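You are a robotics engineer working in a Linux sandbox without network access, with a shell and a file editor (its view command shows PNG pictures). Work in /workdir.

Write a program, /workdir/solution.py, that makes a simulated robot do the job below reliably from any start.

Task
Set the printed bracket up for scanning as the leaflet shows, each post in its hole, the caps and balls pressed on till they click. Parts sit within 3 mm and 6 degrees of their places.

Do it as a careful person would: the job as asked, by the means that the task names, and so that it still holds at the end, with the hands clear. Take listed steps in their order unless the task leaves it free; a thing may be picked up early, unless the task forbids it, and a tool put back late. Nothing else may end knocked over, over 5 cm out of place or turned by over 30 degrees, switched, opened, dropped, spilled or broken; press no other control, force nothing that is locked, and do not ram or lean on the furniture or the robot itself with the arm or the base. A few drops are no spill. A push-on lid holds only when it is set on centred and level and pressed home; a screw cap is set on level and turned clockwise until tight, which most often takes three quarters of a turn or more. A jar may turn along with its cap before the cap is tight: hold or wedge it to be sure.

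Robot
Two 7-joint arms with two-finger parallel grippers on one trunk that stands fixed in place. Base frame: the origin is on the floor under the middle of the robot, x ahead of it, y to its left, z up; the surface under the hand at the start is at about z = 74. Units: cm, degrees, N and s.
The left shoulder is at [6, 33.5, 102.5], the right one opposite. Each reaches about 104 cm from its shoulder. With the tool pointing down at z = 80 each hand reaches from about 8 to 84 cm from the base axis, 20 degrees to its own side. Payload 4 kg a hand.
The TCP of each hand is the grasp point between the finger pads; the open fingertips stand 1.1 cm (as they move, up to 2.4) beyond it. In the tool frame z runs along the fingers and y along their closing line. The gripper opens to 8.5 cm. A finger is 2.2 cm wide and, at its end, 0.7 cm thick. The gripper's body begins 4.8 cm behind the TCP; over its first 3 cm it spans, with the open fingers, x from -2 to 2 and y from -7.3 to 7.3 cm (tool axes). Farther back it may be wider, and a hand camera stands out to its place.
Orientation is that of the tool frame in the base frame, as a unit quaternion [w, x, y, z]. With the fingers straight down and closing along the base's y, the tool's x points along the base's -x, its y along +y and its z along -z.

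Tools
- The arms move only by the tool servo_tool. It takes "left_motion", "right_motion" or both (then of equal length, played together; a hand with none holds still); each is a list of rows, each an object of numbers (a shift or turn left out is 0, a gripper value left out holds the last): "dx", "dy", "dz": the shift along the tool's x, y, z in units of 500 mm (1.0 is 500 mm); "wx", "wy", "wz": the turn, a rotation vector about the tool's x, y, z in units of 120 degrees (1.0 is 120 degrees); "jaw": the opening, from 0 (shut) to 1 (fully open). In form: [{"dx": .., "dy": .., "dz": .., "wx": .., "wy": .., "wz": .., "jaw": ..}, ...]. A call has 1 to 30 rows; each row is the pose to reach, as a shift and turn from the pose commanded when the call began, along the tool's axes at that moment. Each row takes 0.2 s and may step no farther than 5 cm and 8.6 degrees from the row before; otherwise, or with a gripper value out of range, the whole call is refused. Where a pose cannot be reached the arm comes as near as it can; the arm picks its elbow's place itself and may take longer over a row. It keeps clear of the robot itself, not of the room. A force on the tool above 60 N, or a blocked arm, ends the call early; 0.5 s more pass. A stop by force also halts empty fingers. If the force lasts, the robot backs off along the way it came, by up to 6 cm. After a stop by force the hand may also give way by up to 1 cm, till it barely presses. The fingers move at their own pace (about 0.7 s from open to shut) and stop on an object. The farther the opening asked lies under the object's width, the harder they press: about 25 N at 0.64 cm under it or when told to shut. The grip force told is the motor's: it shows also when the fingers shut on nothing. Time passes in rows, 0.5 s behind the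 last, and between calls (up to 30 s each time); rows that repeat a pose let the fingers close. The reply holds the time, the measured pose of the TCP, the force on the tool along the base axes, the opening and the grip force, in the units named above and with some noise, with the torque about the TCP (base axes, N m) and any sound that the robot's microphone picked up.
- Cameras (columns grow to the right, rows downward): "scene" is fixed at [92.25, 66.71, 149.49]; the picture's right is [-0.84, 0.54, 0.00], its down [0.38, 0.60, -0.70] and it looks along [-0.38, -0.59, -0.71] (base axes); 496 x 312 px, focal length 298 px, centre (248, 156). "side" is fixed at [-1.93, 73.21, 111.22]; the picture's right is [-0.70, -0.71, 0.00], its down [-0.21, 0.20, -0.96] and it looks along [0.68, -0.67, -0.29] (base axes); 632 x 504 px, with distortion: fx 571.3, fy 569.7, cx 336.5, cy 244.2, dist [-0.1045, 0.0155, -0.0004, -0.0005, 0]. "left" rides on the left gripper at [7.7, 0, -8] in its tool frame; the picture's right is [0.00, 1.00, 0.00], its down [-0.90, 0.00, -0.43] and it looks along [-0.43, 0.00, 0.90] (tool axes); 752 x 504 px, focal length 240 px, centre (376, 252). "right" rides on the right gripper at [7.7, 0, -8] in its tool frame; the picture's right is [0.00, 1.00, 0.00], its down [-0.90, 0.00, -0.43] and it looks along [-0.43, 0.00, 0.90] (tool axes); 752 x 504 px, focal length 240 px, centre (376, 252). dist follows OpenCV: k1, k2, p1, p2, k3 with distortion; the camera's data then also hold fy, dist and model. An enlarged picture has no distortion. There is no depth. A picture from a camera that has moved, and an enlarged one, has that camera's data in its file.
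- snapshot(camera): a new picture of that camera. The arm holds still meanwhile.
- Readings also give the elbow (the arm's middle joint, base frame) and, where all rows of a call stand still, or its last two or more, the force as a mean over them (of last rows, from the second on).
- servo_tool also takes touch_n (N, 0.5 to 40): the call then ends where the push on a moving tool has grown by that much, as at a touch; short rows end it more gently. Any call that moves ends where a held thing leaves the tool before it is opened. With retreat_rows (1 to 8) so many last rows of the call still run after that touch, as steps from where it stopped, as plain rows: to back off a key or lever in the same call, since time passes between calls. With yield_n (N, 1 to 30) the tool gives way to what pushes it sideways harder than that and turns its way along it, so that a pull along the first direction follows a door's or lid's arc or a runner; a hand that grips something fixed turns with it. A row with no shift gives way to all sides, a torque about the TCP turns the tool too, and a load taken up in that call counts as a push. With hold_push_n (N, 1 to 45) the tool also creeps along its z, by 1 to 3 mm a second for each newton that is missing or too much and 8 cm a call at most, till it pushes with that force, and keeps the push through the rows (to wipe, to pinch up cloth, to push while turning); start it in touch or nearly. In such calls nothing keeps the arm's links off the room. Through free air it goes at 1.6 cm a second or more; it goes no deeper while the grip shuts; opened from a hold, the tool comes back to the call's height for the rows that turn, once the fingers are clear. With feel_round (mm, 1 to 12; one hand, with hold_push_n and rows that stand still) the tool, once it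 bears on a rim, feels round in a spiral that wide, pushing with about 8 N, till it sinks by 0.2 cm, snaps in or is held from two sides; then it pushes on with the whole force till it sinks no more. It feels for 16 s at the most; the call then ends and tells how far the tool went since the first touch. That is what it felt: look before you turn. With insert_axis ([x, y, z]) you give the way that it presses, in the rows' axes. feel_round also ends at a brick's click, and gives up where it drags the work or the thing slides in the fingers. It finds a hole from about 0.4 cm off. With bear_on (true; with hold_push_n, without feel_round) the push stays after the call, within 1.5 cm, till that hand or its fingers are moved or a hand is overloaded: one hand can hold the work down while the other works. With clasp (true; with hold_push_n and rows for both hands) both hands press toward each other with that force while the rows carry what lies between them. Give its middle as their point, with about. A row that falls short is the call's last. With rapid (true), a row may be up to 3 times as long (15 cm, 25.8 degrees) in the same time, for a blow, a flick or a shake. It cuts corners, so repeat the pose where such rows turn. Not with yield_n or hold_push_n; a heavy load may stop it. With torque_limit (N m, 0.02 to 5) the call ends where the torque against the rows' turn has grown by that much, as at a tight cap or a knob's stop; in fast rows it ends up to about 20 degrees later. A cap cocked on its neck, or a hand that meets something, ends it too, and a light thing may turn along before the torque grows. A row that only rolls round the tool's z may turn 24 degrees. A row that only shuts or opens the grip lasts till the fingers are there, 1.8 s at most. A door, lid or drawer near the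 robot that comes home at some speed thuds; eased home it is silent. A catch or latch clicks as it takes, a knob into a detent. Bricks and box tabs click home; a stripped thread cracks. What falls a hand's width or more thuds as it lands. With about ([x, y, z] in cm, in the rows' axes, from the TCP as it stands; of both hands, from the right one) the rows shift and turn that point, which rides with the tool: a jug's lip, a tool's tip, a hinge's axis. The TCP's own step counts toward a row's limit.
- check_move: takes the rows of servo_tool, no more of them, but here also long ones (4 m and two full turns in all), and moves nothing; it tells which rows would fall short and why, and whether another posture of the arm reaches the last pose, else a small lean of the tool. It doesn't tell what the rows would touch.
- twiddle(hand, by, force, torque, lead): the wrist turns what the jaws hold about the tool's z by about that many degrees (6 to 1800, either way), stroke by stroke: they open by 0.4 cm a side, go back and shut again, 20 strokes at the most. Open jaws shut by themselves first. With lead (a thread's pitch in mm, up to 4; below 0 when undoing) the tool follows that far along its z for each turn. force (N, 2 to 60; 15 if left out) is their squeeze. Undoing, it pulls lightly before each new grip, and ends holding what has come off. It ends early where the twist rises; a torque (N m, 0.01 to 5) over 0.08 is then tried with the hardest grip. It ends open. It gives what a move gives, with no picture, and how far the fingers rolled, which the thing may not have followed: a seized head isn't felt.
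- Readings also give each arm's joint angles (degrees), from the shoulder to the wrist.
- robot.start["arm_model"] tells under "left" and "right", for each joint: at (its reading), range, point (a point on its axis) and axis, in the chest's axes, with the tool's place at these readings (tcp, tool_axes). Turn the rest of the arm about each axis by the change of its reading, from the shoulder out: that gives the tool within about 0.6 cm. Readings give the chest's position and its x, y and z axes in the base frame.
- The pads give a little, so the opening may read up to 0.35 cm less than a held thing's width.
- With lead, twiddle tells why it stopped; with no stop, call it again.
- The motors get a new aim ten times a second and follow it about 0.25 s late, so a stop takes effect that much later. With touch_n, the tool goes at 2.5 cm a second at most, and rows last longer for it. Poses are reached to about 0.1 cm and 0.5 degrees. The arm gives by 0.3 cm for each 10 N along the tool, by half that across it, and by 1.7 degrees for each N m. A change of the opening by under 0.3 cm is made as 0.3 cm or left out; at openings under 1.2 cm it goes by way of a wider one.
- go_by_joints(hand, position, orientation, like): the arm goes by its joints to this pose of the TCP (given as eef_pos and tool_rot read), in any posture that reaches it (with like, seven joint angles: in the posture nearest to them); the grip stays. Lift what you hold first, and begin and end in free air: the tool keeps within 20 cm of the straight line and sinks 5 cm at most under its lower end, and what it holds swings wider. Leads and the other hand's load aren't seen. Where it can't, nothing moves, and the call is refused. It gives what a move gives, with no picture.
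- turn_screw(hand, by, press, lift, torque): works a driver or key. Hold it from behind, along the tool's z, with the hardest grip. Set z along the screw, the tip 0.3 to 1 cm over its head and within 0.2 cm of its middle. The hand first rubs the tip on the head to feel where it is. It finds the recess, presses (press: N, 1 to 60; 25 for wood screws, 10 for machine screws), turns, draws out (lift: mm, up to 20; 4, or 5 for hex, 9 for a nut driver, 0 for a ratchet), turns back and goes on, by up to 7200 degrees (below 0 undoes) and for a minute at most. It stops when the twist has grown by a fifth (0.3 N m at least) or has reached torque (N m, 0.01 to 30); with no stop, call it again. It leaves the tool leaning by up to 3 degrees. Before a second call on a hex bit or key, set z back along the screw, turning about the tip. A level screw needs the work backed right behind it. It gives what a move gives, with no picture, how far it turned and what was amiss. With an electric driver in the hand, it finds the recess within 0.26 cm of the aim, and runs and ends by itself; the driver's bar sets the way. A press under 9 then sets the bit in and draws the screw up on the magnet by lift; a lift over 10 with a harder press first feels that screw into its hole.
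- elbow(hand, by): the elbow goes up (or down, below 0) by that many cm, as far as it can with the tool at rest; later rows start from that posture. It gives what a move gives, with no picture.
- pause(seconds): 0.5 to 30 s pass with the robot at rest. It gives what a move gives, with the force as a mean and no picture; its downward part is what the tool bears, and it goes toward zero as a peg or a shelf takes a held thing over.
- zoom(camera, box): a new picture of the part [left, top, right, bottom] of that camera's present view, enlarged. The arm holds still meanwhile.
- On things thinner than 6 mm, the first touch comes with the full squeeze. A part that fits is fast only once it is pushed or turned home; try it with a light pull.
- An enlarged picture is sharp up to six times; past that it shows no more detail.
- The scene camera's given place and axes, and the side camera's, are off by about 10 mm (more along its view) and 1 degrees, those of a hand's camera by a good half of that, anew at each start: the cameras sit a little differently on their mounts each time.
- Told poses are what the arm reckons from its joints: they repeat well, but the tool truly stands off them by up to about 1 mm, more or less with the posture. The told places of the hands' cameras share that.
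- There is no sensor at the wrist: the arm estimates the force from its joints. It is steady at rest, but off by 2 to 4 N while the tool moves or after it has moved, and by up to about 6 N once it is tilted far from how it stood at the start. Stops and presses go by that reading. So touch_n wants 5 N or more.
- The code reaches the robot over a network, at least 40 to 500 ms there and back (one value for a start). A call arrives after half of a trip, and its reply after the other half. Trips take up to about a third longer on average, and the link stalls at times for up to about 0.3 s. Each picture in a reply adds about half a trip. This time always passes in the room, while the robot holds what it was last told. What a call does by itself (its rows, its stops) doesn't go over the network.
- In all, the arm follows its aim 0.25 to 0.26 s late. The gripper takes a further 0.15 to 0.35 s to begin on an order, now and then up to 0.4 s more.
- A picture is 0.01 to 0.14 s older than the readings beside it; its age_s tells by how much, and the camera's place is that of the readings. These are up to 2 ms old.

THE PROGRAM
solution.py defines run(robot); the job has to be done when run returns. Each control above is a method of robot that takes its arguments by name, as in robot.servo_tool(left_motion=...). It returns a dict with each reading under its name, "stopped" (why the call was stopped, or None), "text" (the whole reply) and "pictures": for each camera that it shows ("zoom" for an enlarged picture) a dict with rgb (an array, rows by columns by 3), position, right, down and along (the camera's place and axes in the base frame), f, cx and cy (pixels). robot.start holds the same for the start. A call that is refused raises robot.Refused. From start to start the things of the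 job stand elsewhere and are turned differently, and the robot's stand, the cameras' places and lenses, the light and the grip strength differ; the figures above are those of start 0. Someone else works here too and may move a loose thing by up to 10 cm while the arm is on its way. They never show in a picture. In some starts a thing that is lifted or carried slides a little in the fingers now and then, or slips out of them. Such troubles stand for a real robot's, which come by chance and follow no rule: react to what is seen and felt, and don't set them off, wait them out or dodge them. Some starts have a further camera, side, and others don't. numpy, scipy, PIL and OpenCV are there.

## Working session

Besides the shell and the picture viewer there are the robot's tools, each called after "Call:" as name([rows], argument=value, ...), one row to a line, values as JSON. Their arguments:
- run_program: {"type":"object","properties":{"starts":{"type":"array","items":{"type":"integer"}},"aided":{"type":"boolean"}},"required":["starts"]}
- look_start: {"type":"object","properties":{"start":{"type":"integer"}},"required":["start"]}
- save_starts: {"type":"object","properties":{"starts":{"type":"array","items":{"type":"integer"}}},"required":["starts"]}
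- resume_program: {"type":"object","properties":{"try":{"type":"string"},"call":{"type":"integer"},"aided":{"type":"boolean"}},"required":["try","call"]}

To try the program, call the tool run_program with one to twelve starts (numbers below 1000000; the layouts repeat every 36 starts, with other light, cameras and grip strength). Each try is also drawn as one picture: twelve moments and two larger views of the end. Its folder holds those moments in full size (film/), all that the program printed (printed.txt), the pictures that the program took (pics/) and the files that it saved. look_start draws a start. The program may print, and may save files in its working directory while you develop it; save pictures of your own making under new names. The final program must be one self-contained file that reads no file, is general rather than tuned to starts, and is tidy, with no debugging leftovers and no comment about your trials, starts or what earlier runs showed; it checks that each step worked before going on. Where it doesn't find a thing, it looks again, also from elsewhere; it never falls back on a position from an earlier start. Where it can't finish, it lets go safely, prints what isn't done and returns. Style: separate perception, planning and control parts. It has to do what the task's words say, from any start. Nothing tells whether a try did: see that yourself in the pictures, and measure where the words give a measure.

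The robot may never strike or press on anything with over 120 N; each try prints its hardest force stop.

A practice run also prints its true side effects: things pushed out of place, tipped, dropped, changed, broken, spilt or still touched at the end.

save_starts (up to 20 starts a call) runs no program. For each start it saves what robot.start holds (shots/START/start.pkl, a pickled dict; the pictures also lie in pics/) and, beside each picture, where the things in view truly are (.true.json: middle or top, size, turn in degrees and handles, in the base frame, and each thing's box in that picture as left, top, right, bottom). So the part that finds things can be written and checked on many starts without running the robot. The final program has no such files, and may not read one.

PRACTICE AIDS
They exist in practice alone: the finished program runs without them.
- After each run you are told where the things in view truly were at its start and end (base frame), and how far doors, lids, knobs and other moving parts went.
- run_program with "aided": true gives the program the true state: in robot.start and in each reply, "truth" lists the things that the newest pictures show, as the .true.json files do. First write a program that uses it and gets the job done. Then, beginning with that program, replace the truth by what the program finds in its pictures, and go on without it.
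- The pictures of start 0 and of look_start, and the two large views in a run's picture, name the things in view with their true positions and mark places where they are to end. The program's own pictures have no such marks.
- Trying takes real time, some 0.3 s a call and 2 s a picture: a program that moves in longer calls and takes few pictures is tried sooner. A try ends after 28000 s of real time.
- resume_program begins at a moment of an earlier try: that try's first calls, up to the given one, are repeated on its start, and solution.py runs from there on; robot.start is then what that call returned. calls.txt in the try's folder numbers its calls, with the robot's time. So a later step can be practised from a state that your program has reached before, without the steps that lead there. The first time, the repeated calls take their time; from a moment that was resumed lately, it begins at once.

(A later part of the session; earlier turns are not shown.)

```bash
cd /workdir && sed -n 480,1130p solution.py | cut -c1-125 | head -c 29500
```

```text
        cool = blue - red
        plain = ramp(cool, 0.6, 0.45) * ramp(np.abs(red), 0.35, 0.22) * ramp(blue, -0.3, -0.15)
        rules = {
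            'blue': lambda: ramp(cool, 0.45, 0.75) * ramp(blue, 0.1, 0.3),
            'green': lambda: ramp(red, -0.22, -0.45) * ramp(blue, 0.15, 0.0),
            'red': lambda: ramp(red, 0.3, 0.55) * ramp(blue, -0.5, -0.25),
            'amber': lambda: ramp(blue, -0.17, -0.4) * ramp(red, -0.12, -0.02),
            'dark': lambda: ramp(light - cool, -0.6, -0.95) * plain,
            'white': lambda: ramp(cool + 0.3 * light, 0.08, 0.2) * ramp(light, -0.25, 0.0) * plain,
            'steel': lambda: ramp(cool, 0.05, 0.14) * ramp(light, -0.85, -0.55) * plain,
            'grey': lambda: ramp(cool, 0.1, 0.22) * plain,
            'table': lambda: ramp(abs(cool), 0.16, 0.09) * ramp(abs(red), 0.12, 0.07) * ramp(light, -1.1, -0.8),
            'ring': lambda: 2.5 * light,
            'any': lambda: np.zeros_like(light),
        }
        return rules[material]()

    def over(self, area):
        """A mask that is 1 where the picture has this rectangle of the table's plane for its background."""
        columns, rows = (np.arange(n, dtype=np.float32) - middle for n, middle in zip(self.size, self.middle))
        rays = [right * columns + down * rows[:, None] + along * self.focal
                for right, down, along in self.frame[:3, :3]]
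        reach = (self.eye[2] - TABLE_Z) / np.maximum(-rays[2], 1e-3)
        x, y = (self.eye[i] + reach * rays[i] for i in (0, 1))
        return (x > area[0, 0]) & (x < area[1, 0]) & (y > area[0, 1]) & (y < area[1, 1])

    def open_area(self, things):
        """A mask that is 1 where neither the hand nor any of these things shows."""
        mask = np.ones(self.size[::-1], np.uint8)
        for thing in [*things, *self.hand]:
            for piece in thing.kind.pieces:
                points = apply(thing.frame, piece.corners)
                if ((points - self.eye) @ self.frame[:3, 2]).max() > 1:
                    pixels = np.clip(self.project(points), -30000, 30000)
                    cv2.fillConvexPoly(mask, cv2.convexHull(np.round(pixels).astype(np.int32)), 0)
        return cv2.erode(mask, np.ones((5, 5), np.uint8), borderValue=0)


@dataclass
class Edges:
    """Points on a thing's outlines as one view shows them; the normals point away from their material."""
    points: np.ndarray
    normals: np.ndarray
    materials: np.ndarray

    def __getitem__(self, keep):
        return Edges(self.points[keep], self.normals[keep], self.materials[keep])


def first_hit(piece, frame, eye, targets):
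    """Where the rays from the eye enter the piece, as a share of the way to their targets."""
    local = inverse(frame)
    origin = apply(local, eye)
    slope = (apply(local, targets) - origin) @ piece.planes[:, :3].T
    slope[np.abs(slope) < 1e-9] = 1e-9
    cross = -(piece.planes[:, :3] @ origin + piece.planes[:, 3]) / slope
    enter = np.where(slope < 0, cross, 0).max(1)
    leave = np.where(slope > 0, cross, np.inf).min(1)
    return np.where(enter < leave, enter, np.inf)


def trace(loop, pixels, spacing):
    """Points about a spacing apart along a closed outline, and the outward normals in the picture."""
    run = np.roll(pixels, -1, 0) - pixels
    length = np.clip(np.linalg.norm(run, axis=1), 1e-6, 600)
    ends = np.cumsum(length)
    count = int(np.clip(ends[-1] / spacing, 8, 160))
    along = (np.arange(count) + 0.5) * ends[-1] / count
    i = np.searchsorted(ends, along)
    share = (1 - (ends[i] - along) / length[i])[:, None]
    sense = np.sign(np.sum(pixels[:, 0] * run[:, 1] - pixels[:, 1] * run[:, 0]))
    return loop[i] * (1 - share) + np.roll(loop, -1, 0)[i] * share, sense * unit(run[i])[:, ::-1] * [1, -1]


def visible_edges(thing, view, blockers=(), spacing=4.0, border=3):
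    """The outlines of a thing that neither it nor the blockers hide, in its own frame."""
    kind, frame = thing.kind, thing.frame
    parts = []
    for index, piece in enumerate(kind.pieces):
        pixels = view.project(apply(frame, piece.corners))
        hull = cv2.convexHull(pixels.astype(np.float32), returnPoints=False)[:, 0]
        parts.append((*trace(piece.corners[hull], pixels[hull], spacing), piece.material, index))
    for mark in kind.marks:
        if mark.facing * (apply(inverse(frame), view.eye)[2] - mark.outline[0, 2]) > 1.5:
            points, normals = trace(mark.outline, view.project(apply(frame, mark.outline)), spacing)
            parts.append((points, -normals if mark.hole else normals, mark.material, -1))
    counts = [len(part[0]) for part in parts]
    edges = Edges(np.concatenate([part[0] for part in parts]), np.concatenate([part[1] for part in parts]),
                  np.repeat([part[2] for part in parts], counts))
    owner = np.repeat([part[3] for part in parts], counts)
    world = apply(frame, edges.points)
    beside = world + 0.04 * edges.normals @ view.frame[:3, :2].T
    in_front = 1 - 0.15 / np.linalg.norm(world - view.eye, axis=1)
    keep = view.contains(view.project(world), border) & ((world - view.eye) @ view.frame[:3, 2] > 2)
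    for index, piece in enumerate(kind.pieces):
        if len(parts) > 1:
            hit = first_hit(piece, frame, view.eye, beside)
            same = (edges.materials == piece.material) & (owner >= 0)
            keep &= (owner == index) | ~((hit < in_front) | (same & np.isfinite(hit)))
    for other in blockers:
        sight = unit(other.centre - view.eye)
        near = keep & (np.linalg.norm(np.cross(unit(world - view.eye), sight), axis=1)
                       * np.linalg.norm(other.centre - view.eye) < other.kind.radius + 0.2)
        for piece in other.kind.pieces if near.any() else ():
            keep[near] &= first_hit(piece, other.frame, view.eye, beside[near]) > in_front[near]
    return edges[keep]


def contrast(view, edges, pixels, offset):
    """How much more each edge's material shows inside it than outside; pixels may have leading axes."""
    out = np.zeros(pixels.shape[:-1], np.float32)
    for material in np.unique(edges.materials):
        of = edges.materials == material
        depth = np.clip(0.1 * view.focal / (view.eye[2] - TABLE_Z), 0.8, offset) if material == 'ring' else offset
        inner, outer = (pixels[..., of, :] + side * depth * edges.normals[of] for side in (-1, 1))
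        inside, outside = sample(view.likeness(material), inner), sample(view.likeness(material), outer)
        if material == 'dark':
            outside = outside * ramp(sample(view.tints[0], outer) - sample(view.tints[0], inner), 0.45, 0.1)
        out[..., of] = np.minimum(inside - outside, 1)
    return out


def match_edges(view, edges, frame, reach):
    """For each edge point, the place across it where the picture changes as it should, and a weight."""
    pixels = view.project(apply(frame, edges.points))
    steps = np.arange(-reach - 2, reach + 2.01, 0.5)
    line = pixels[None] + steps[:, None, None] * edges.normals
    colour = sample(view.smooth, line)
    change = np.zeros(line.shape[:2])
    change[1:-1] = np.linalg.norm(colour[2:] - colour[:-2], axis=2)
    fitting = np.maximum(contrast(view, edges, line, 2.5), 0.25)
    merit = np.sqrt(change) * fitting * np.exp(-0.5 * (steps[:, None] / (1.2 * reach)) ** 2)
    best, each = merit[4:-4].argmax(0) + 4, np.arange(len(pixels))
    window = best + np.arange(-2, 3)[:, None]
    best = window[change[window, each].argmax(0), each]
    left, peak, right = (change[best + k, each] for k in (-2, 0, 2))
    bend = 2 * peak - left - right
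    shift = steps[best] + np.clip(0.5 * (right - left) / np.maximum(bend, 1e-3), -1, 1)
    weight = ramp(peak, 3, 12) * ramp(fitting[best, each], 0, 0.5) * (bend > 0)
    return np.sum(pixels * edges.normals, axis=1) + shift, weight


def fit(thing, views, axes, spread, first_reach, blockers=()):
    """Move a thing so that its outlines meet the pictures' edges.

    spread: how far it may be off along and about the given axes; first_reach: how many pixels
    off an edge may be. Returns the thing and the share of its outlines that the pictures bear out.
    The last unknown lets all outlines swell, so that blur or a slightly other size is not taken for depth.
    """
    anchor = pose(thing.centre, axes)
    local = inverse(anchor) @ thing.frame
    basis = np.diag(np.asarray(spread, float))[:, np.flatnonzero(spread)]
    state, support = np.zeros(basis.shape[1] + 1), 0.0
    slack = max(1.3, 0.02 * views[0].scale(thing.centre))

    def place(values):
        return anchor @ nudge(basis @ values[:-1]) @ local

    for reach in np.geomspace(first_reach, 2, int(2.3 * np.log(first_reach)) + 1):
        now = Thing(thing.kind, place(state))
        found = []
        for view in views:
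            edges = visible_edges(now, view, [*blockers, *view.hand])
            if len(edges.points):
                found.append((view, edges, *match_edges(view, edges, now.frame, reach + abs(state[-1]) * slack)))
        if not found:
            return now, 0.0
        weight = np.concatenate([item[3] for item in found])

        def misses(values):
            frame = place(values)
            return np.concatenate([np.sum(v.project(apply(frame, e.points)) * e.normals, axis=1) - goal
                                   for v, e, goal, _ in found]) + 0.5 * slack * values[-1]

        miss, ones = misses(state), np.eye(len(state))
        slopes = np.stack([(misses(state + 0.01 * step) - miss) / 0.01 for step in ones], 1)
        change = np.zeros(len(state))
        for tolerance in np.array([1, 0.5, 0.3, 0.2, 0.2]) * reach:
            trust = 0.5 * weight / (1 + ((miss + slopes @ change) / tolerance) ** 2) ** 2
            change = -np.linalg.solve(slopes.T @ (trust[:, None] * slopes) + ones, slopes.T @ (trust * miss) + state)
        state = state + change
        counted = np.where(np.isin(np.concatenate([item[1].materials for item in found]), ('any', 'steel')), 0.3, 1.0)
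        support = np.sum(counted * (weight > 0.3) * (np.abs(miss + slopes @ change) < slack)) / (counted.sum() + 5)
    return Thing(thing.kind, place(state)), support


# ---- finding things on the table

SURE, LIKELY, FAINT = 0.6, 0.35, 0.15   # merits of a sighting
FAR_EDGE = (86, 0, TABLE_Z), np.array([10, 26])   # the middle and half the size of the area searched for the leaflet


def outline_contrast(kind, frame, shifts, views, masks):
    """For each shift of the frame, how much the kind's colours start at its outlines, and how many points tell."""
    total, count = np.zeros((2, len(shifts)))
    for view, mask in zip(views, masks):
        scale = view.scale(apply(frame, kind.heart))
        edges = visible_edges(Thing(kind, frame), view, spacing=max(3.0, 0.07 * kind.radius * scale), border=-200)
        edges = edges[~np.isin(edges.materials, ('any', 'ring'))]
        if len(edges.points):
            pixels = view.project(apply(frame, edges.points) + shifts[:, None])
            weight = sample(mask, pixels) * np.where(edges.materials == kind.material, 1.0, 0.5)
            offset = max(1.5, scale * np.clip(0.05 * kind.radius, 0.2, 0.45))
            total += np.sum(weight * contrast(view, edges, pixels, offset), axis=1)
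            count += weight.sum(1)
    return total, count + 6


def outline_score(thing, views, masks):
    total, count = outline_contrast(thing.kind, thing.frame, np.zeros((1, 3)), views, masks)
    return max(total[0] / count[0], 0.0)


def grid_about(span, step):
    """Level shifts up to a span, which may differ along x and y."""
    ticks = [np.arange(-n, n + 1) * step for n in np.round(np.ones(2) * span / step)]
    return np.stack(np.meshgrid(*ticks, [0.0]), -1).reshape(-1, 3)


def best_nearby(thing, span, yaws, views, masks):
    """The thing at the level shift and the turn about its heart that the views bear out best."""
    shifts = grid_about(span, np.clip(thing.kind.radius / 16, 0.2, 0.7))
    options = []
    for yaw in yaws:
        turned = thing.turned(Z, yaw).frame
        total, count = outline_contrast(thing.kind, turned, shifts, views, masks)
        evidence = total - 0.15 * count
        options.append((evidence.max(), shifted(turned, shifts[evidence.argmax()])))
    return Thing(thing.kind, max(options, key=lambda option: option[0])[1])


def share_seen(material, points, views, masks):
    """For a grid of points, the summed likeness to the material and the number of views that show each."""
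    votes, count = np.zeros((2,) + points.shape[:2], np.float32)
    for view, mask in zip(views, masks):
        pixels = view.project(points)
        shown = sample(mask, pixels)
        votes += shown * sample(view.likeness(material), pixels)
        count += shown
    return votes, count


def table_grid(area, step):
    return np.stack(np.meshgrid(*[np.arange(a, b, step) for a, b in np.transpose(area)], [TABLE_Z]), -1)[:, :, 0]


def find_table_colour(view):
    """The colour of the bare table: the commonest hue over its area, at the usual lightness."""
    pixels = view.project(table_grid(WITHIN_TABLE, 1.0))
    colours = np.log(sample(view.smooth, pixels)[sample(view.open_area([]), pixels) > 0.9] + 1)
    hues = colours[:, [0, 2]] - colours[:, [1]]
    alike = max(KDTree(hues).query_ball_point(hues[::10], 0.04), key=len)
    return np.exp(np.median(colours[alike], axis=0))


def find_table(views):
    """The lowest and the highest corner of the table top, less a narrow border."""
    grid = table_grid([(-10, -110), (140, 110)], 0.5)
    votes, count = share_seen('table', grid, views, [view.open_area([]) for view in views])
    evidence = cv2.boxFilter((votes - 0.5 * count) / (count + 0.1), -1, tuple(int(n) for n in TABLE_SIZE / 0.5))
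    middle = np.clip(grid.reshape(-1, 3)[evidence.argmax(), :2],
                     WITHIN_TABLE[1] - TABLE_SIZE / 2, WITHIN_TABLE[0] + TABLE_SIZE / 2)
    return middle + np.array([[-1], [1]]) * (TABLE_SIZE / 2 - 1.5)


def yaws_of(kind, tilt):
    if kind is LEAFLET:
        return np.arange(-15, 16, 3)
    period = kind.period if tilt % 180 == 0 else 360
    return np.arange(0, period or 1, 6 if kind.radius > 5 else 20)


def settle(thing, views, blockers, askew=False):
    """Fit a thing that rests on a level top, or one that may lie askew at any height."""
    may_turn = thing.kind.period > 0 or 20 < thing.tilt < 160
    spread = [0.4, 0.4, 0.4, 10, 10, 10] if askew else [0.5, 0.5, 0.03, 0, 0, 6 * may_turn]
    scale = max(view.scale(thing.centre) for view in views)
    return fit(thing, views, np.eye(3), spread, np.clip(0.45 * scale, 6, 16), blockers)


def askew_guesses(thing, views, masks, floor):
    """The thing at the few places nearby and the turns of any sort that the views bear out best."""
    kind = thing.kind
    if kind.period:
        turns = product(range(-90, 90, 15), range(-36, 37, 12), (-8, 0, 8))
    else:
        step = 15 if kind.radius > 4 else 30
        turns = product(range(0, 360, step), range(-90, 91, step), [0])
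    level = grid_about(2.8, 0.4)
    shifts = np.concatenate([level + height * Z for height in np.arange(0, 4.5, 0.4)])
    options = []
    for angles in turns:
        axes = thing.frame[:3, :3] @ Rotation.from_euler('XYZ', angles, degrees=True).as_matrix()
        frame = pose(thing.centre, axes) @ pose(-np.array(kind.heart))
        frame = shifted(frame, (floor - lowest(frame, kind.corners)) * Z)
        total, count = outline_contrast(kind, frame, shifts, views, masks)
        evidence = total - 0.15 * count
        options.append((evidence.max(), shifted(frame, shifts[evidence.argmax()])))
    return [Thing(kind, frame) for _, frame in sorted(options, key=lambda option: -option[0])[:10]]


def is_other_way_up(cap, view, blockers):
    """Whether the upper face of a standing cap is in sight and belies its pose: only the underside has a hole."""
    pixels = view.project(cap.centre + [circle(radius, CAP.length / 2) for radius in np.arange(0.25, 0.66, 0.05)])
    in_sight = sample(view.open_area([other for other in blockers if not other.kind.holes]), pixels).mean() > 0.8
    has_hole = np.median(np.ptp(sample(view.tints[0], pixels), axis=0)) > 0.65
    return in_sight and has_hole != (cap.tilt > 90)


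def points_borne_out(thing, view, blockers):
    """For each point of a thing's outlines in a close view, whether the picture has an edge there."""
    edges = visible_edges(thing, view, [*blockers, *view.hand])
    if not len(edges.points):
        return np.zeros(1, bool)
    goal, weight = match_edges(view, edges, thing.frame, 3)
    miss = np.sum(view.project(apply(thing.frame, edges.points)) * edges.normals, axis=1) - goal
    return (weight > 0.1) & (np.abs(miss) < 0.045 * view.scale(thing.centre))


def aim_collar(ball, view, blockers):
    """A ball can rest with its collar any way: the ball, turned if a close view plainly shows the collar elsewhere."""
    def evidence(option):
        return np.sum(points_borne_out(option, view, blockers) - 0.5) + 25 * (option is ball)

    if points_borne_out(ball, view, blockers).mean() > 0.88:
        return ball
    upright = Thing(BALL, pose(ball.centre - BALL.heart))
    starts = [upright.turned(Y, tilt).turned(Z, yaw) for tilt in range(60, 181, 15)
              for yaw in np.linspace(0, 360, int(24 * np.sin(np.radians(tilt))) + 1, endpoint=False)]
    fits = [fit(start, [view], np.eye(3), [0.03, 0.03, 0.03, 8, 8, 8], 16, blockers)[0] for start in starts]
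    others = [other for other in fits if angle_between(other.frame[:3, 2], ball.frame[:3, 2]) > 20]
    return max([ball, *others], key=evidence)


def right_way_round(thing, view, blockers):
    """A ball, a standing cap or a lying part, turned round if a close view bears that out better."""
    if thing.kind.period or view.scale(thing.centre) < 30:
        return thing
    if thing.kind is BALL:
        return aim_collar(thing, view, blockers)
    if abs(thing.tilt - 90) < 10:
        fits = [settle(start, [view], blockers) for start in (thing, thing.end_for_end())]
        return fits[1][0] if fits[1][1] > fits[0][1] + 0.02 else thing
    if thing.kind is CAP and abs(thing.tilt - 90) > 70 and is_other_way_up(thing, view, blockers):
        return thing.end_for_end()
    return thing


def face_stripe(plate, views):
    """The plate, turned round if its stripe shows on the other side."""
    def stripe_seen(frame):
        band = [[(x, y, 0) for x in np.linspace(-9, 9, 19)] for y in np.linspace(-9.7, -7.3, 9)]
        return sum(sample(view.likeness('amber') * view.open_area([]), view.project(apply(frame, band))).max(0).sum()
                   for view in views)
    return Thing(PLATE, max(plate.frame, plate.frame @ pose(rotation=turn(Z, 180)), key=stripe_seen))


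def is_over(block, points):
    return np.all(np.abs(apply(inverse(block.frame), points)[..., :2]) < block.kind.corners.max(0)[:2], axis=-1)


class World:
    """What is known of the table: the things that stand loose on it, and the parts already seated."""

    def __init__(self, loose=(), seated=(), table=WITHIN_TABLE):
        self.loose = list(loose)
        self.seated = list(seated)
        self.table = table
        self.carried = None   # the kind of the part that a hand holds
        self.refuted = []     # things that a closer look did not bear out

    def without(self, thing):
        """The world less one loose thing; without the plate, what is seated on it stays where it was."""
        loose = [other for other in self.loose if other is not thing]
        if thing.kind is PLATE:
            return World(loose + self.seated_things(), [], self.table)
        return World(loose, self.seated, self.table)

    def all_of(self, kind):
        return [thing for thing in self.loose if thing.kind is kind]

    @property
    def plate(self):
        return next(iter(self.all_of(PLATE)), None)

    def seated_things(self):
        return [Thing(seat.kind, seat.frame(self.plate)) for seat in self.seated if self.plate]

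    def things(self):
        return self.loose + self.seated_things()

    def next_to_take(self, kind):
        """The loose parts of a kind; if some lie on the plate, where they are in the way, only those."""
        things = self.all_of(kind)
        return [thing for thing in things if self.plate and is_over(self.plate, thing.centre)] or things

    def missing(self, kind):
        due = 1 if kind in SURROUNDINGS else sum(seat.kind is kind and seat not in self.seated for seat in SEATS)
        return due - len(self.all_of(kind)) - (kind is self.carried)

    def floor(self, points):
        """The height of the table, plate or rack under each point."""
        height = np.full(points.shape[:-1], TABLE_Z)
        for block in self.loose:
            if block.kind.holes:
                height[is_over(block, points)] = apply(block.frame, block.kind.holes[0])[2]
        return height

    def in_hole(self, thing):
        return thing.tilt < 5 and thing.frame[2, 3] < self.floor(thing.centre[None])[0] - PEG_LENGTH / 2

    def masks(self, kind, views, racks=False):
        """For each view, where no known thing could be taken for this kind; racks count only if asked."""
        alike = [thing for thing in self.things() if (thing.kind is DRUM and kind is BALL)
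                 or (thing.kind.material == kind.material and (racks or kind.holes or not thing.kind.holes))]
        alike += [Thing(LEAFLET, shifted(leaflet.frame, shift)) for leaflet in self.all_of(LEAFLET)
                  for shift in circle(0.9, count=4)]
        return [view.open_area(alike) * (kind is LEAFLET or view.over(self.table)) for view in views]

    def seeds(self, kind, tilt, views, masks):
        """Frames at which the views agree on a patch of the kind's material, each with how far it may be off."""
        resting = kind.resting(tilt)
        if kind is LEAFLET:
            middle, span = FAR_EDGE
            return [(shifted(resting, middle), span)]
        size = np.linalg.norm(apply(resting, kind.corners)[:, :2], axis=1).max() / 2
        step = np.clip(size / 4, 0.3, 1.0)
        floor = table_grid(self.table, step)
        if kind in PARTS:
            floor[..., 2] = self.floor(floor)
        votes, count = share_seen(kind.material, floor + apply(resting, kind.heart), views, masks)
        share = votes / (count + 0.3)
        patch = blur(share, size / step) - 0.6 * blur(share, 2.5 * size / step)
        peaks = (patch == cv2.dilate(patch, np.ones((7, 7)))) & (patch > 0.03)
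        order = np.argsort(-patch[peaks])[:self.missing(kind) + (2 if size > 2 else 5)]
        return [(shifted(resting, point), 0.6 + 0.8 * size) for point in floor[peaks][order]]

    def hole_seeds(self, kind, views, masks):
        """Frames of a pegged part in the holes over which the views show its material."""
        blocks = [block for block in self.loose if block.kind.holes]
        feet = np.array([apply(block.frame, hole) - PEG_LENGTH * Z for block in blocks for hole in block.kind.holes])
        if not len(feet):
            return []
        votes, count = share_seen(kind.material, feet[None] + kind.heart, views, masks)
        share = votes[0] / (count[0] + 0.3)
        return [(pose(feet[i]), 0.2) for i in np.argsort(-share)[:10] if share[i] > 0.3]

    def candidates(self, kind, tilt, views):
        """Things of this kind that the views may show at this tilt, each with a merit from 0 to 1."""
        masks = self.masks(kind, views)
        found = []
        seeds = self.seeds(kind, tilt, views, self.masks(kind, views, racks=True))
        if kind.has_peg and tilt == 0:
            seeds += self.hole_seeds(kind, views, masks)
        for frame, span in seeds:
            thing = Thing(kind, frame)
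            around = thing.centre + grid_about(span, np.min(span) / 2)
            worth = [min(view.scale(thing.centre), 15) * sample(mask, view.project(around)[None]).mean() ** 2
                     for view, mask in zip(views, masks)]
            chosen = [i for i in np.argsort(worth)[::-1][:8 if kind is LEAFLET else 4] if worth[i] > 0.2]
            some, their_masks = [views[i] for i in chosen], [masks[i] for i in chosen]
            thing = best_nearby(thing, span, yaws_of(kind, tilt), some, their_masks)
            if outline_score(thing, some, their_masks) > 0.1:
                found.append(self.appraise(face_stripe(thing, some) if kind is PLATE else thing, some, their_masks))
        return found

    def appraise(self, thing, views, masks, trust=0.0, askew=False):
        """Fit a thing to the views; its merit joins what the edges say and what the colours say, or else trust."""
        known = self.things()
        thing, support = settle(thing, views, known, askew)
        if any(map(thing.overlaps, known)):
            return 0.0, thing
        return np.sqrt(max(outline_score(thing, views, masks), trust) * support), thing

    def doubt(self, thing):
        """What is taken off a sighting's merit for the times that the like of it proved false."""
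        return 0.1 * sum(other.kind is thing.kind and abs(other.tilt - thing.tilt) < 30
                         and np.linalg.norm(other.centre - thing.centre) < thing.kind.radius for other in self.refuted)

    def search(self, views, kinds=SURROUNDINGS + PARTS, least=LIKELY + 0.1):
        """Look in the views for every thing of these kinds whose place is not known."""
        for kind in kinds:
            found = []
            for tilt in kind.tilts:
                if len(apart([item for item in found if item[0] > SURE])) < self.missing(kind):
                    found += [(merit - self.doubt(seen), seen) for merit, seen in self.candidates(kind, tilt, views)]
            self.loose += apart([item for item in found if item[0] > least])[:max(self.missing(kind), 0)]

    def refind(self, thing, view):
        """Bring a loose thing's pose up to date from a view; forget it and return False if it is gone."""
        others = self.without(thing)
        masks = others.masks(thing.kind, [view])
        yaws = np.arange(0, 360, 15) if thing.kind is BALL and thing.tilt > 20 else [0]
        starts = [thing, best_nearby(thing, 0.8, yaws, [view], masks)]
        trust = 0.4 if thing.kind.material == LONG_RACK.material and self.in_hole(thing) else 0.22
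        found = [others.appraise(start, [view], masks, trust) for start in starts]
        merit, seen = max(found, key=lambda item: item[0] + 0.15 * (thing.kind is PLATE and item is found[0]))
        if merit > LIKELY:
            thing.frame = right_way_round(seen, view, others.things()).frame
        else:
            self.loose.remove(thing)
            self.refuted.append(thing)
        return merit > LIKELY

    def study(self, thing, views):
        """From close views of several sides, find how a fallen part lies, on a level top or against other things."""
        self.loose.remove(thing)
        kind, masks = thing.kind, self.masks(thing.kind, views)
        floor = self.floor(thing.centre + grid_about(2, 1)).min()
        resting = [(merit + 0.08, seen) for tilt in kind.tilts for merit, seen in self.candidates(kind, tilt, views)]
        askew = [self.appraise(guess, views, masks, askew=True) for guess in askew_guesses(thing, views, masks, floor)]
        askew = [(merit, seen) for merit, seen in askew
                 if not any(np.less(difference(kind, seen.frame, other.frame), (0.8, 3)).all() for _, other in resting)]
        merit, seen = max(resting + askew, key=lambda item: item[0])
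        if merit > LIKELY + 0.05:
            self.loose.append(Thing(kind, seen.frame, astray=True))
        else:
            self.refuted.append(thing)

    def update(self, view, target=None):
        """Check the target, if any, and each loose thing that a wide view shows well; search for those that moved."""
        for thing in list(self.loose):
            others = [other for other in self.things() if not other.kind.holes
                      and np.linalg.norm(other.centre - view.eye) < np.linalg.norm(thing.centre - view.eye)]
            pixels = view.project(0.7 * thing.skin + 0.3 * thing.centre)[None]
            shown, bare = (sample(image, pixels).mean() for image in (view.open_area(others), view.likeness('table')))
            in_plain_sight = thing.kind is not LEAFLET and shown > 0.85 and view.scale(thing.centre) > 6
            if thing is target or (in_plain_sight and bare > 0.6):
                self.refind(thing, view)
        self.search([view])


def apart(found):
    """The things among (merit, thing) pairs that overlap no better one, the best first."""
    kept = []
    for _, thing in sorted(found, key=lambda item: -item[0]):
        if all(np.linalg.norm((thing.centre - other.centre)[:2]) > 0.7 * thing.kind.radius for other in kept):
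            kept.append(thing)
    return kept


# ---- calibrating a hand's camera

def sight_holes(view, plate):
    """The plate's holes that a view shows and their places in the picture, found with a rough camera pose."""
    mask = view.open_area([])
    seen = best_nearby(plate, 4.2, (-3, 0, 3), [view], [mask])
    seen, _ = fit(seen, [view], np.eye(3), [1, 1, 1, 0, 0, 2], 10)
    seen, support = fit(seen, [view], np.eye(3), [0.5, 0.5, 0.5, 1, 1, 1], 3)
    pixels = view.project(apply(seen.frame, HOLES))
    shown = (sample(mask, pixels[None])[0] > 0.9) & (support > 0.7)
    return np.array(HOLES)[shown], pixels[shown]


def remount(views, mount):
    for view in views:
        view.frame = view.tool @ mount


def cal
```

```bash
cd /workdir && sed -n 1700,2178p solution.py | head -c 29800
```

```text
        return self.follow([*blend(self.tool, goal, step=step), goal], opening, **options)

    def rise(self, height):
        self.move(shifted(self.tool, height * Z), step=1.5)

    def push(self, goal, force):
        """Go slowly down to a pose and on until that force is met there, and take the force off again."""
        outward = unit((goal[:3, 3] - self.planner.arms[self.side].shoulder) * [1, 1, 0])
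        heights = np.arange(self.tool[2, 3] - goal[2, 3], -0.5 - force * GIVE, -0.2)[1:31]
        rows = [shifted(goal, height * Z + SPLAY * min(height, 0) * outward) for height in heights]
        self.clicked = False
        if not self.follow(rows, touch_n=force):
            self.follow([*blend(rows[-1], at_height(goal, self.tool[2, 3]), step=1.0)], aim=rows[-1])

    def feel_way_in(self):
        down = self.tool[:3, :3].T @ -Z
        self.follow([self.tool] * 3, hold_push_n=14, feel_round=3, insert_axis=down.tolist())

    def set_jaws(self, opening):
        self.follow([self.tool] * 4, opening)

    def grip(self, thing):
        """Shut the fingers on a thing that stands between them."""
        self.set_jaws(0)
        self.load = Thing(thing.kind, centred(thing.kind, inverse(self.tool) @ thing.frame))
        self._check_load()

    def release(self):
        width, self.load = max(self.load.kind.width_as_held(self.load.frame), self.opening), None
        self.set_jaws(width + RELEASE_SPARE)

    def is_at(self, goal):
        miss = inverse(goal) @ self.tool
        return np.linalg.norm(miss[:3, 3]) < 0.6 and np.linalg.norm(to_rotvec(miss[:3, :3])) < 2.5

    def _check_load(self):
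        """If the opening does not fit the part that should be held, let go and raise a setback."""
        if self.load and abs(self.opening - self.load.kind.width_as_held(self.load.frame)) > 0.5:
            name = self.load.kind.name
            self.release()
            raise Setback(f'the {name} is not in the fingers')

    def travel(self, goal, points, opening=None):
        """Go to a pose over whatever stands in between."""
        boxes = hand_boxes(max(self.opening, opening or 0))
        if self.load:
            corners = apply(self.load.frame, self.load.kind.corners)
            boxes = np.concatenate([boxes, [[corners.min(0), corners.max(0)]]])
        path = self.planner.route(self.side, self.tool, goal, self.joints[2], boxes, points)
        if path is not None:
            self.follow([*path, goal], opening)
        if not self.is_at(goal):
            self._travel_by_joints(goal, opening)

    def _travel_by_joints(self, goal, opening):
        """Change the arm's posture high over the table on the way to the goal."""
        arm = self.planner.arms[self.side]
        self.move(arm.drawn_in(at_height(self.tool, HIGH)), opening)
        above = arm.drawn_in(at_height(goal, HIGH))
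        x, y, z, w = Rotation.from_matrix(above[:3, :3]).as_quat().tolist()
        self._note(self.robot.go_by_joints(hand=self.side, position=above[:3, 3].tolist(), orientation=[w, x, y, z],
                                           like=arm.solve(above, 0)[0][0].tolist()))
        self.move(at_height(goal, max(goal[2, 3], TABLE_Z + 20)))
        self.move(goal)
        if not self.is_at(goal):
            raise Setback(f'the {self.side} hand did not reach its goal')


# =============================================================================
# The job
# =============================================================================

HOVER = 7.0   # how far over a part the hand stops to look at it
TOUCH, SEATING_PUSH, FIRM_PUSH, FULL_PUSH = 8.0, 14.0, 25.0, 36.0
ATTEMPTS = 10
LOOKOUTS = [(x, out * y, out * yaw) for out in SIDES.values()
            for x, y, yaw in ((48, 14, 0), (66, 14, 180), (70, 40, 180), (45, 42, 0), (62, 30, 90), (92, 32, 0))]


class Job:
    """Finds the parts and seats them one by one."""

    def __init__(self, robot):
        readings = dict(robot.start)
        self.planner = Planner(readings)
        self.hands = {side: Hand(robot, side, readings, self.planner) for side in SIDES}
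        self.hand = self.hands['left']   # the hand at work
        self.world = World()
        self.origin = None               # where the held part was taken from
        self.clicked = set()             # the seats at which a click was heard
        self.troubles = (Setback, robot.Refused)

    # ---- getting about

    def use(self, side):
        """Work with this hand from now on, with the other one out of its way."""
        if self.hand.side != side and self.hand.load:
            return
        self.hand = self.hands[side]
        for other in self.hands.values():
            if other is not self.hand:
                self.park(other)

    def go(self, goal, opening=None):
        self.hand.travel(goal, obstacle_points(self.world.things()), opening)

    def go_over(self, x, y, yaw, side):
        self.use(side)
        self.go(self.planner.lookout(self.hand.side, x, y, yaw), None if self.hand.load else JAW_SPAN)

    def park(self, hand):
        """Take a hand high and out to its own side."""
        place = np.array([38.0, 52.0 * SIDES[hand.side], HIGH])
        if np.linalg.norm(hand.tool[:3, 3] - place) > 3:
            tools = pose(place, tool_axes(np.arange(0, 360, 15)))
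            wrist = self.planner.arms[hand.side].solve(tools, 0)[0][:, 6]
            goal = tools[np.argmin(np.abs(wrist - np.clip(hand.joints[6], -110, 110)))]
            hand.travel(goal, obstacle_points(self.world.things()))

    # ---- finding things

    def wide_view(self):
        self.world.carried = self.hand.load and self.hand.load.kind
        return self.hand.look()

    def look_from(self, x, y, yaw, side=None):
        """A wide view from high over a place on the table."""
        self.go_over(x, y, yaw, side or ('left' if y > 0 else 'right'))
        return self.wide_view()

    def find_landmarks(self, views):
        """Find the leaflet and the plate roughly, in views whose cameras are not calibrated yet."""
        self.world = World()
        for kind in (LEAFLET, PLATE):
            found = [item for view in views for item in self.world.candidates(kind, 0, [view]) if item[0] > LIKELY]
            self.world.loose += apart(found)[:1]

    def survey(self, attempt):
        """Calibrate both cameras on the plate and find everything on the table."""
        if attempt:
            self.find_landmarks([self.look_from(55, 14 * out, 60 * attempt) for out in SIDES.values()])
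        else:
            self.find_landmarks([hand.first_view for hand in self.hands.values()])
        if not self.world.plate:
            raise Setback('the plate is not in sight')
        views = [view for side in SIDES for view in self.survey_side(side, 10 * attempt)]
        self.world = World([self.world.plate], table=find_table(views))
        self.world.search(views)

    def survey_side(self, side, spin):
        """One hand's views of the plate and of its half of the table; its camera is calibrated from them."""
        hand, out = self.hands[side], SIDES[side]
        x, y, _ = self.world.plate.centre
        stations = [(x - 3, y + 3 * out, 0), (x + 3, y + 2 * out, 90 * out), (x + 1, y + 12 * out, 180),
                    (70, 38 * out, 180), (58, 33 * out, 90 * out)]
        views = [self.look_from(x, y, yaw + spin, side) for x, y, yaw in stations] + [hand.first_view]
        result = calibrate(views, hand.mount)
        if not result:
            raise Setback(f'the {side} camera could not be calibrated')
        hand.mount, plate = result
        self.world.plate.frame = plate.frame
        return views

    def seek(self, kind):
        """Look over the table, first from where the hand is and then from ever farther, for a thing of this kind."""
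        x, y, _ = self.hand.tool[:3, 3]
        lookouts = [(x, y, 0), (x, y, 180)] + sorted(LOOKOUTS, key=lambda place: np.hypot(place[0] - x, place[1] - y))
        views = []
        while not self.world.all_of(kind):
            if len(views) == len(lookouts):
                self.world.search(views, [kind], FAINT)
                raise Setback(f'no {kind.name} is in sight')
            views.append(self.look_from(*lookouts[len(views)]))
            self.world.search(views[-1:])
            if len(views) > 1:
                self.world.search(views)

    def study(self, thing):
        """Look closely from three sides at a part that may have fallen."""
        side = 'left' if thing.centre[1] > 0 else 'right'
        views = []
        for yaw in (0, 90 * SIDES[side], 180):
            self.go_over(*(thing.centre - 5 * turn(Z, yaw) @ X)[:2], yaw, side)
            views.append(self.hand.look_at(thing.skin, 3))
        self.world.study(thing, views)

    def close_view(self, seat):
        return self.hand.look_at(apply(seat.frame(self.world.plate), seat.kind.corners), 2.5)

    # ---- taking a part

    def choose_way(self, seat, wary):
        """Plan how to take a part for the seat; study the part first if wary, or if no grasp seems to fit."""
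        for _ in range(6):
            self.seek(PLATE)
            self.seek(seat.kind)
            way = self.planner.way_to_seat(seat, self.world)
            thing = way.thing if way else self.world.next_to_take(seat.kind)[0]
            if (wary or not way) and not (thing.astray or self.world.in_hole(thing)):
                self.study(thing)
            elif way:
                return way
            else:
                self.shove(thing)
                break
        raise Setback(f'there is no way to take a {seat.kind.name}')

    def approach(self, seat, wary):
        """Hover over a part for the seat until a look from there bears the plan out."""
        for _ in range(6):
            way = self.choose_way(seat, wary)
            thing, planned = way.thing, way.thing.frame
            self.planner.tried.append(way.grasp)
            self.use(way.side)
            self.go(shifted(way.grasp, HOVER * Z), way.opening)
            self.world.refind(thing, self.hand.look_at(thing.skin, 1.5))
            self.world.update(self.wide_view())
            if thing in self.world.loose:
                shift, angle = difference(thing.kind, planned, thing.frame)
                way.grasp = follow_thing(way.grasp, thing, planned)
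                points = obstacle_points(self.world.without(thing).things())
                if shift < 1 and angle < 10 and self.planner.crowding(way.grasp, way.opening, points) < np.inf:
                    return way
        raise Setback(f'the {seat.kind.name} does not stay where it was seen')

    def shove(self, thing):
        """Shove or drag a part that the fingers cannot get round into the open; it has to be found anew."""
        way = self.planner.shoving(thing, self.world)
        try:
            if way:
                side, start, end = way
                self.planner.tried.append(start)
                self.use(side)
                self.go(shifted(start, 4 * Z), 0)
                path = [*blend(self.hand.tool, start, step=1.0), *blend(start, end, step=0.5), end]
                self.hand.follow(path, touch_n=SEATING_PUSH)
        finally:
            self.world.loose.remove(thing)

    def pick(self, way):
        """Go down round the part, see that it is between the fingers, grip it and lift it."""
        hand, thing, planned = self.hand, way.thing, way.thing.frame
        hand.move(shifted(way.grasp, (HOVER - 1.5) * Z))
        if hand.move(way.grasp, touch_n=TOUCH):
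            raise Setback(f'the hand met something over the {thing.kind.name}')
        in_sight = self.world.refind(thing, hand.look_at(thing.skin, 1.5))
        shift, angle = difference(thing.kind, planned, thing.frame)
        if not in_sight or shift > 0.4 or angle > 15:
            raise Setback(f'the {thing.kind.name} is not between the fingers')
        self.world.loose.remove(thing)
        self.origin = thing.frame
        hand.grip(thing)
        hand.rise(3.0)

    def fetch(self, seat, wary):
        """Get a part for the seat into a hand, by way of stopovers where it lies badly."""
        for leg in range(4):
            way = self.approach(seat, wary and not leg)
            self.pick(way)
            if way.stopover is None:
                return
            self.set_down(way.stopover)
            self.planner.tried.clear()
        raise Setback(f'the {seat.kind.name} does not come to lie well')

    # ---- putting a part down

    def tool_for(self, goals):
        """The best pose of the tool for bringing the held part to one of the goal frames."""
        part, points = self.hand.load, obstacle_points(self.world.things())
        _, tool = self.planner.placing(self.hand.side, part.kind, part.frame, goals, points)
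        if tool is None:
            raise Setback(f'the {part.kind.name} cannot be put in place as it is held')
        return tool

    def set_down(self, goals):
        """Put the held part down in one of the goal frames."""
        hand = self.hand
        goal = self.tool_for(goals)
        self.go(shifted(goal, 3 * Z))
        hand.move(shifted(goal, 1.5 * Z), step=1.0)
        hand.push(goal, TOUCH)
        hand.release()
        hand.rise(HOVER)
        self.world.search([self.wide_view()])

    def put_back(self):
        """Put the held part where it came from, or else on a free spot."""
        kind = self.hand.load.kind
        try:
            self.set_down(alike_frames(kind, self.origin))
        except Setback:
            if not self.hand.load:
                raise
            frames = [frame for spot in self.planner.free_spots(kind, self.world, 3) for tilt in kind.tilts
                      for frame in resting_frames(kind, tilt, spot)]
            self.set_down(np.concatenate([alike_frames(kind, frame) for frame in frames]))

    def let_go(self):
        """Lower the held part onto a free spot, however it is held, and open the fingers there."""
        hand = self.hand
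        for x, y, _ in self.planner.free_spots(hand.load.kind, self.world, 1):
            self.go_over(x, y, 0, hand.side)
        hand.move(at_height(hand.tool, TABLE_Z + 1), step=1.0, touch_n=TOUCH)
        hand.release()
        hand.rise(HOVER)

    def sight_seat(self, seat):
        """From one close view of the held part and its seat: the pose of the tool that would seat it."""
        hand = self.hand
        view = hand.look_at(np.array([*hand.held.skin, *apply(seat.frame(self.world.plate), seat.kind.corners)]), 2.5)
        held = find_in_hand(hand.held, view, self.world.seated_things())
        if not held:
            raise Setback(f'the {seat.kind.name} does not show in the fingers')
        hand.load.frame = inverse(hand.tool) @ held.frame
        plate = find_plate_nearby(self.world, view, [held]) or self.world.plate
        error = (plate.centre - self.world.plate.centre) * [1, 1, 0]
        if np.linalg.norm(error) > 0.35:
            self.world.plate.frame = shifted(self.world.plate.frame, error)
        return nearest_alike(seat.kind, seat.frame(plate), held.frame) @ inverse(hand.load.frame)

    def line_up(self, seat):
        """Hold the part straight over its seat; returns the pose of the tool that would seat it."""
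        hand, above = self.hand, (seat.kind.entry + 2.0) * Z
        for _ in range(4):
            self.seek(PLATE)
            frame = seat.frame(self.world.plate)
            self.go(shifted(self.tool_for(alike_frames(seat.kind, frame)), above))
            self.world.update(self.wide_view(), self.world.plate)
            if self.world.plate and difference(seat.kind, frame, seat.frame(self.world.plate))[0] < 1:
                goal = self.sight_seat(seat)
                if hand.is_at(shifted(goal, above)):
                    return goal
        raise Setback(f'the {seat.kind.name} does not stay lined up')

    def insert(self, seat):
        """Bring the held part down into its seat and let go of it there."""
        hand, kind = self.hand, seat.kind
        goal = self.line_up(seat)
        hand.move(shifted(goal, (kind.entry + 0.3) * Z), step=1.0)
        hand.push(goal, SEATING_PUSH)
        if not hand.clicked and hand.tool[2, 3] > goal[2, 3] + (0.6 if kind.clicks else 0.3):
            hand.feel_way_in()
        if not (kind.clicks and hand.clicked):
            miss = (self.sight_seat(seat) @ hand.load.frame)[:3, 3] - hand.held.frame[:3, 3]
            if np.linalg.norm(miss[:2]) > 0.6 or miss[2] < -0.6:
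                raise Setback(f'the {kind.name} did not go into its seat')
        if kind.clicks and not hand.clicked:
            hand.push(hand.tool, FIRM_PUSH)
        hand.release()
        hand.rise(HOVER)
        if kind.clicks and hand.clicked:
            self.clicked.add(seat)

    def check_seat(self, seat):
        """See whether the seat holds its part; one that stands there askew counts as loose."""
        thing = find_on_seat(self.world, seat, self.close_view(seat))
        self.world.seated = [other for other in self.world.seated if other is not seat]
        if thing and sits_on(seat, thing, self.world.plate):
            self.world.seated.append(seat)
            return True
        self.clicked.discard(seat)
        self.world.loose += [thing] if thing else []
        return False

    def press_home(self, seat):
        """Press a cap or ball from above with shut fingertips until it clicks or takes the full push twice."""
        self.seek(PLATE)
        way = self.planner.pressing(seat, self.world, self.hand.side)
        if not way:
            raise Setback(f'there is no way to press on the {seat.kind.name}')
        side, goal = way
        self.use(side)
        self.go(shifted(goal, 3 * Z), 0)
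        for _ in range(2):
            self.hand.move(shifted(goal, 0.8 * Z), step=1.0)
            self.hand.push(goal, FULL_PUSH)
            if self.hand.clicked:
                self.clicked.add(seat)
                break
        self.hand.move(shifted(goal, 3 * Z), seat.kind.width + 2)

    # ---- the steps in their order

    def place(self, seat, attempt):
        """Bring a part into the seat and press it home; a later attempt goes on from how things stand."""
        if attempt:
            self.back_off(seat)
        else:
            self.planner.tried.clear()
        if self.hand.load and attempt % 3 == 2:
            self.put_back()
        if seat not in self.world.seated:
            if not self.hand.load:
                self.fetch(seat, wary=attempt % 2 == 1)
            self.insert(seat)
            if not self.check_seat(seat):
                raise Setback(f'the {seat.kind.name} does not stand on its seat')
        if seat.kind.clicks and seat not in self.clicked:
            self.press_home(seat)
            if not self.check_seat(seat):
                raise Setback(f'the {seat.kind.name} came off under the push')

    def lift_clear(self):
        tool = self.hand.tool
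        if tool[2, 3] < TABLE_Z + 18:
            self.hand.move(at_height(tool, min(tool[2, 3] + HOVER, TABLE_Z + 20)), step=1.5)

    def back_off(self, seat):
        """After a setback, lift the hand clear and see how things stand; a lost part may have fallen into its seat."""
        self.lift_clear()
        view, plate = self.wide_view(), self.world.plate
        if plate and self.world.missing(seat.kind) > 0:
            if np.linalg.norm((seat.frame(plate) - self.hand.tool)[:2, 3]) < 6:
                self.check_seat(seat)
        self.world.update(view)

    def inspect(self, attempt):
        """Look the fixture over; a topmost part that shows on its seat from no side counts as not seated."""
        doubtful = [seat for seat in self.world.seated if seat.kind in (CAP, DRUM, BALL)]
        self.seek(PLATE)
        plate = self.world.plate
        for yaw in (0, 180, 90):
            if doubtful:
                self.look_from(*plate.centre[:2], yaw + 20 * attempt)
                view = self.hand.look_at(obstacle_points([plate, *self.world.seated_things()]), 0)
                doubtful = [seat for seat in doubtful
                            if not ((thing := find_on_seat(self.world, seat, view)) and sits_on(seat, thing, plate))]
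        self.world.seated = [seat for seat in self.world.seated if seat not in doubtful]
        self.clicked -= set(doubtful)

    def withdraw(self, attempt):
        """Put down what is still held and take the hands clear."""
        self.lift_clear()
        if self.hand.load and attempt < 2:
            self.put_back()
        elif self.hand.load:
            self.let_go()
        for hand in self.hands.values():
            self.park(hand)

    def persist(self, step, *details):
        """Try a step until it works; returns whether it did."""
        for attempt in range(ATTEMPTS):
            try:
                step(*details, attempt)
                return True
            except self.troubles as trouble:
                print(f'Setback: {trouble}.')
        return False

    def assemble(self):
        """Seat the parts in the leaflet's order, as far as that works, and once more what the last look misses."""
        for _ in range(2):
            for seat in SEATS:
                if seat not in self.world.seated and not self.persist(self.place, seat):
                    return
            self.persist(self.inspect)
            if len(self.world.seated) == len(SEATS):
                return

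    def report(self):
        for number, step in LEAFLET_STEPS.items():
            for seat in step:
                if seat not in self.world.seated:
                    print(f'Not done: step {number}, a {seat.kind.name} is not on its seat.')
                elif seat.kind.clicks and seat not in self.clicked:
                    print(f'Not sure: step {number}, a {seat.kind.name} was pressed on, but no click was heard.')
        print(f'{len(self.world.seated)} of {len(SEATS)} parts are on their seats.')


def run(robot):
    job = Job(robot)
    try:
        if job.persist(job.survey):
            job.assemble()
    finally:
        job.persist(job.withdraw)
        job.report()
```

```bash
cd /workdir && cp -r src src_038 && cp solution.py final_038.txt && md5sum solution.py
```

```text
bf8384ddc124fee4478113342ef9b39e  solution.py
```

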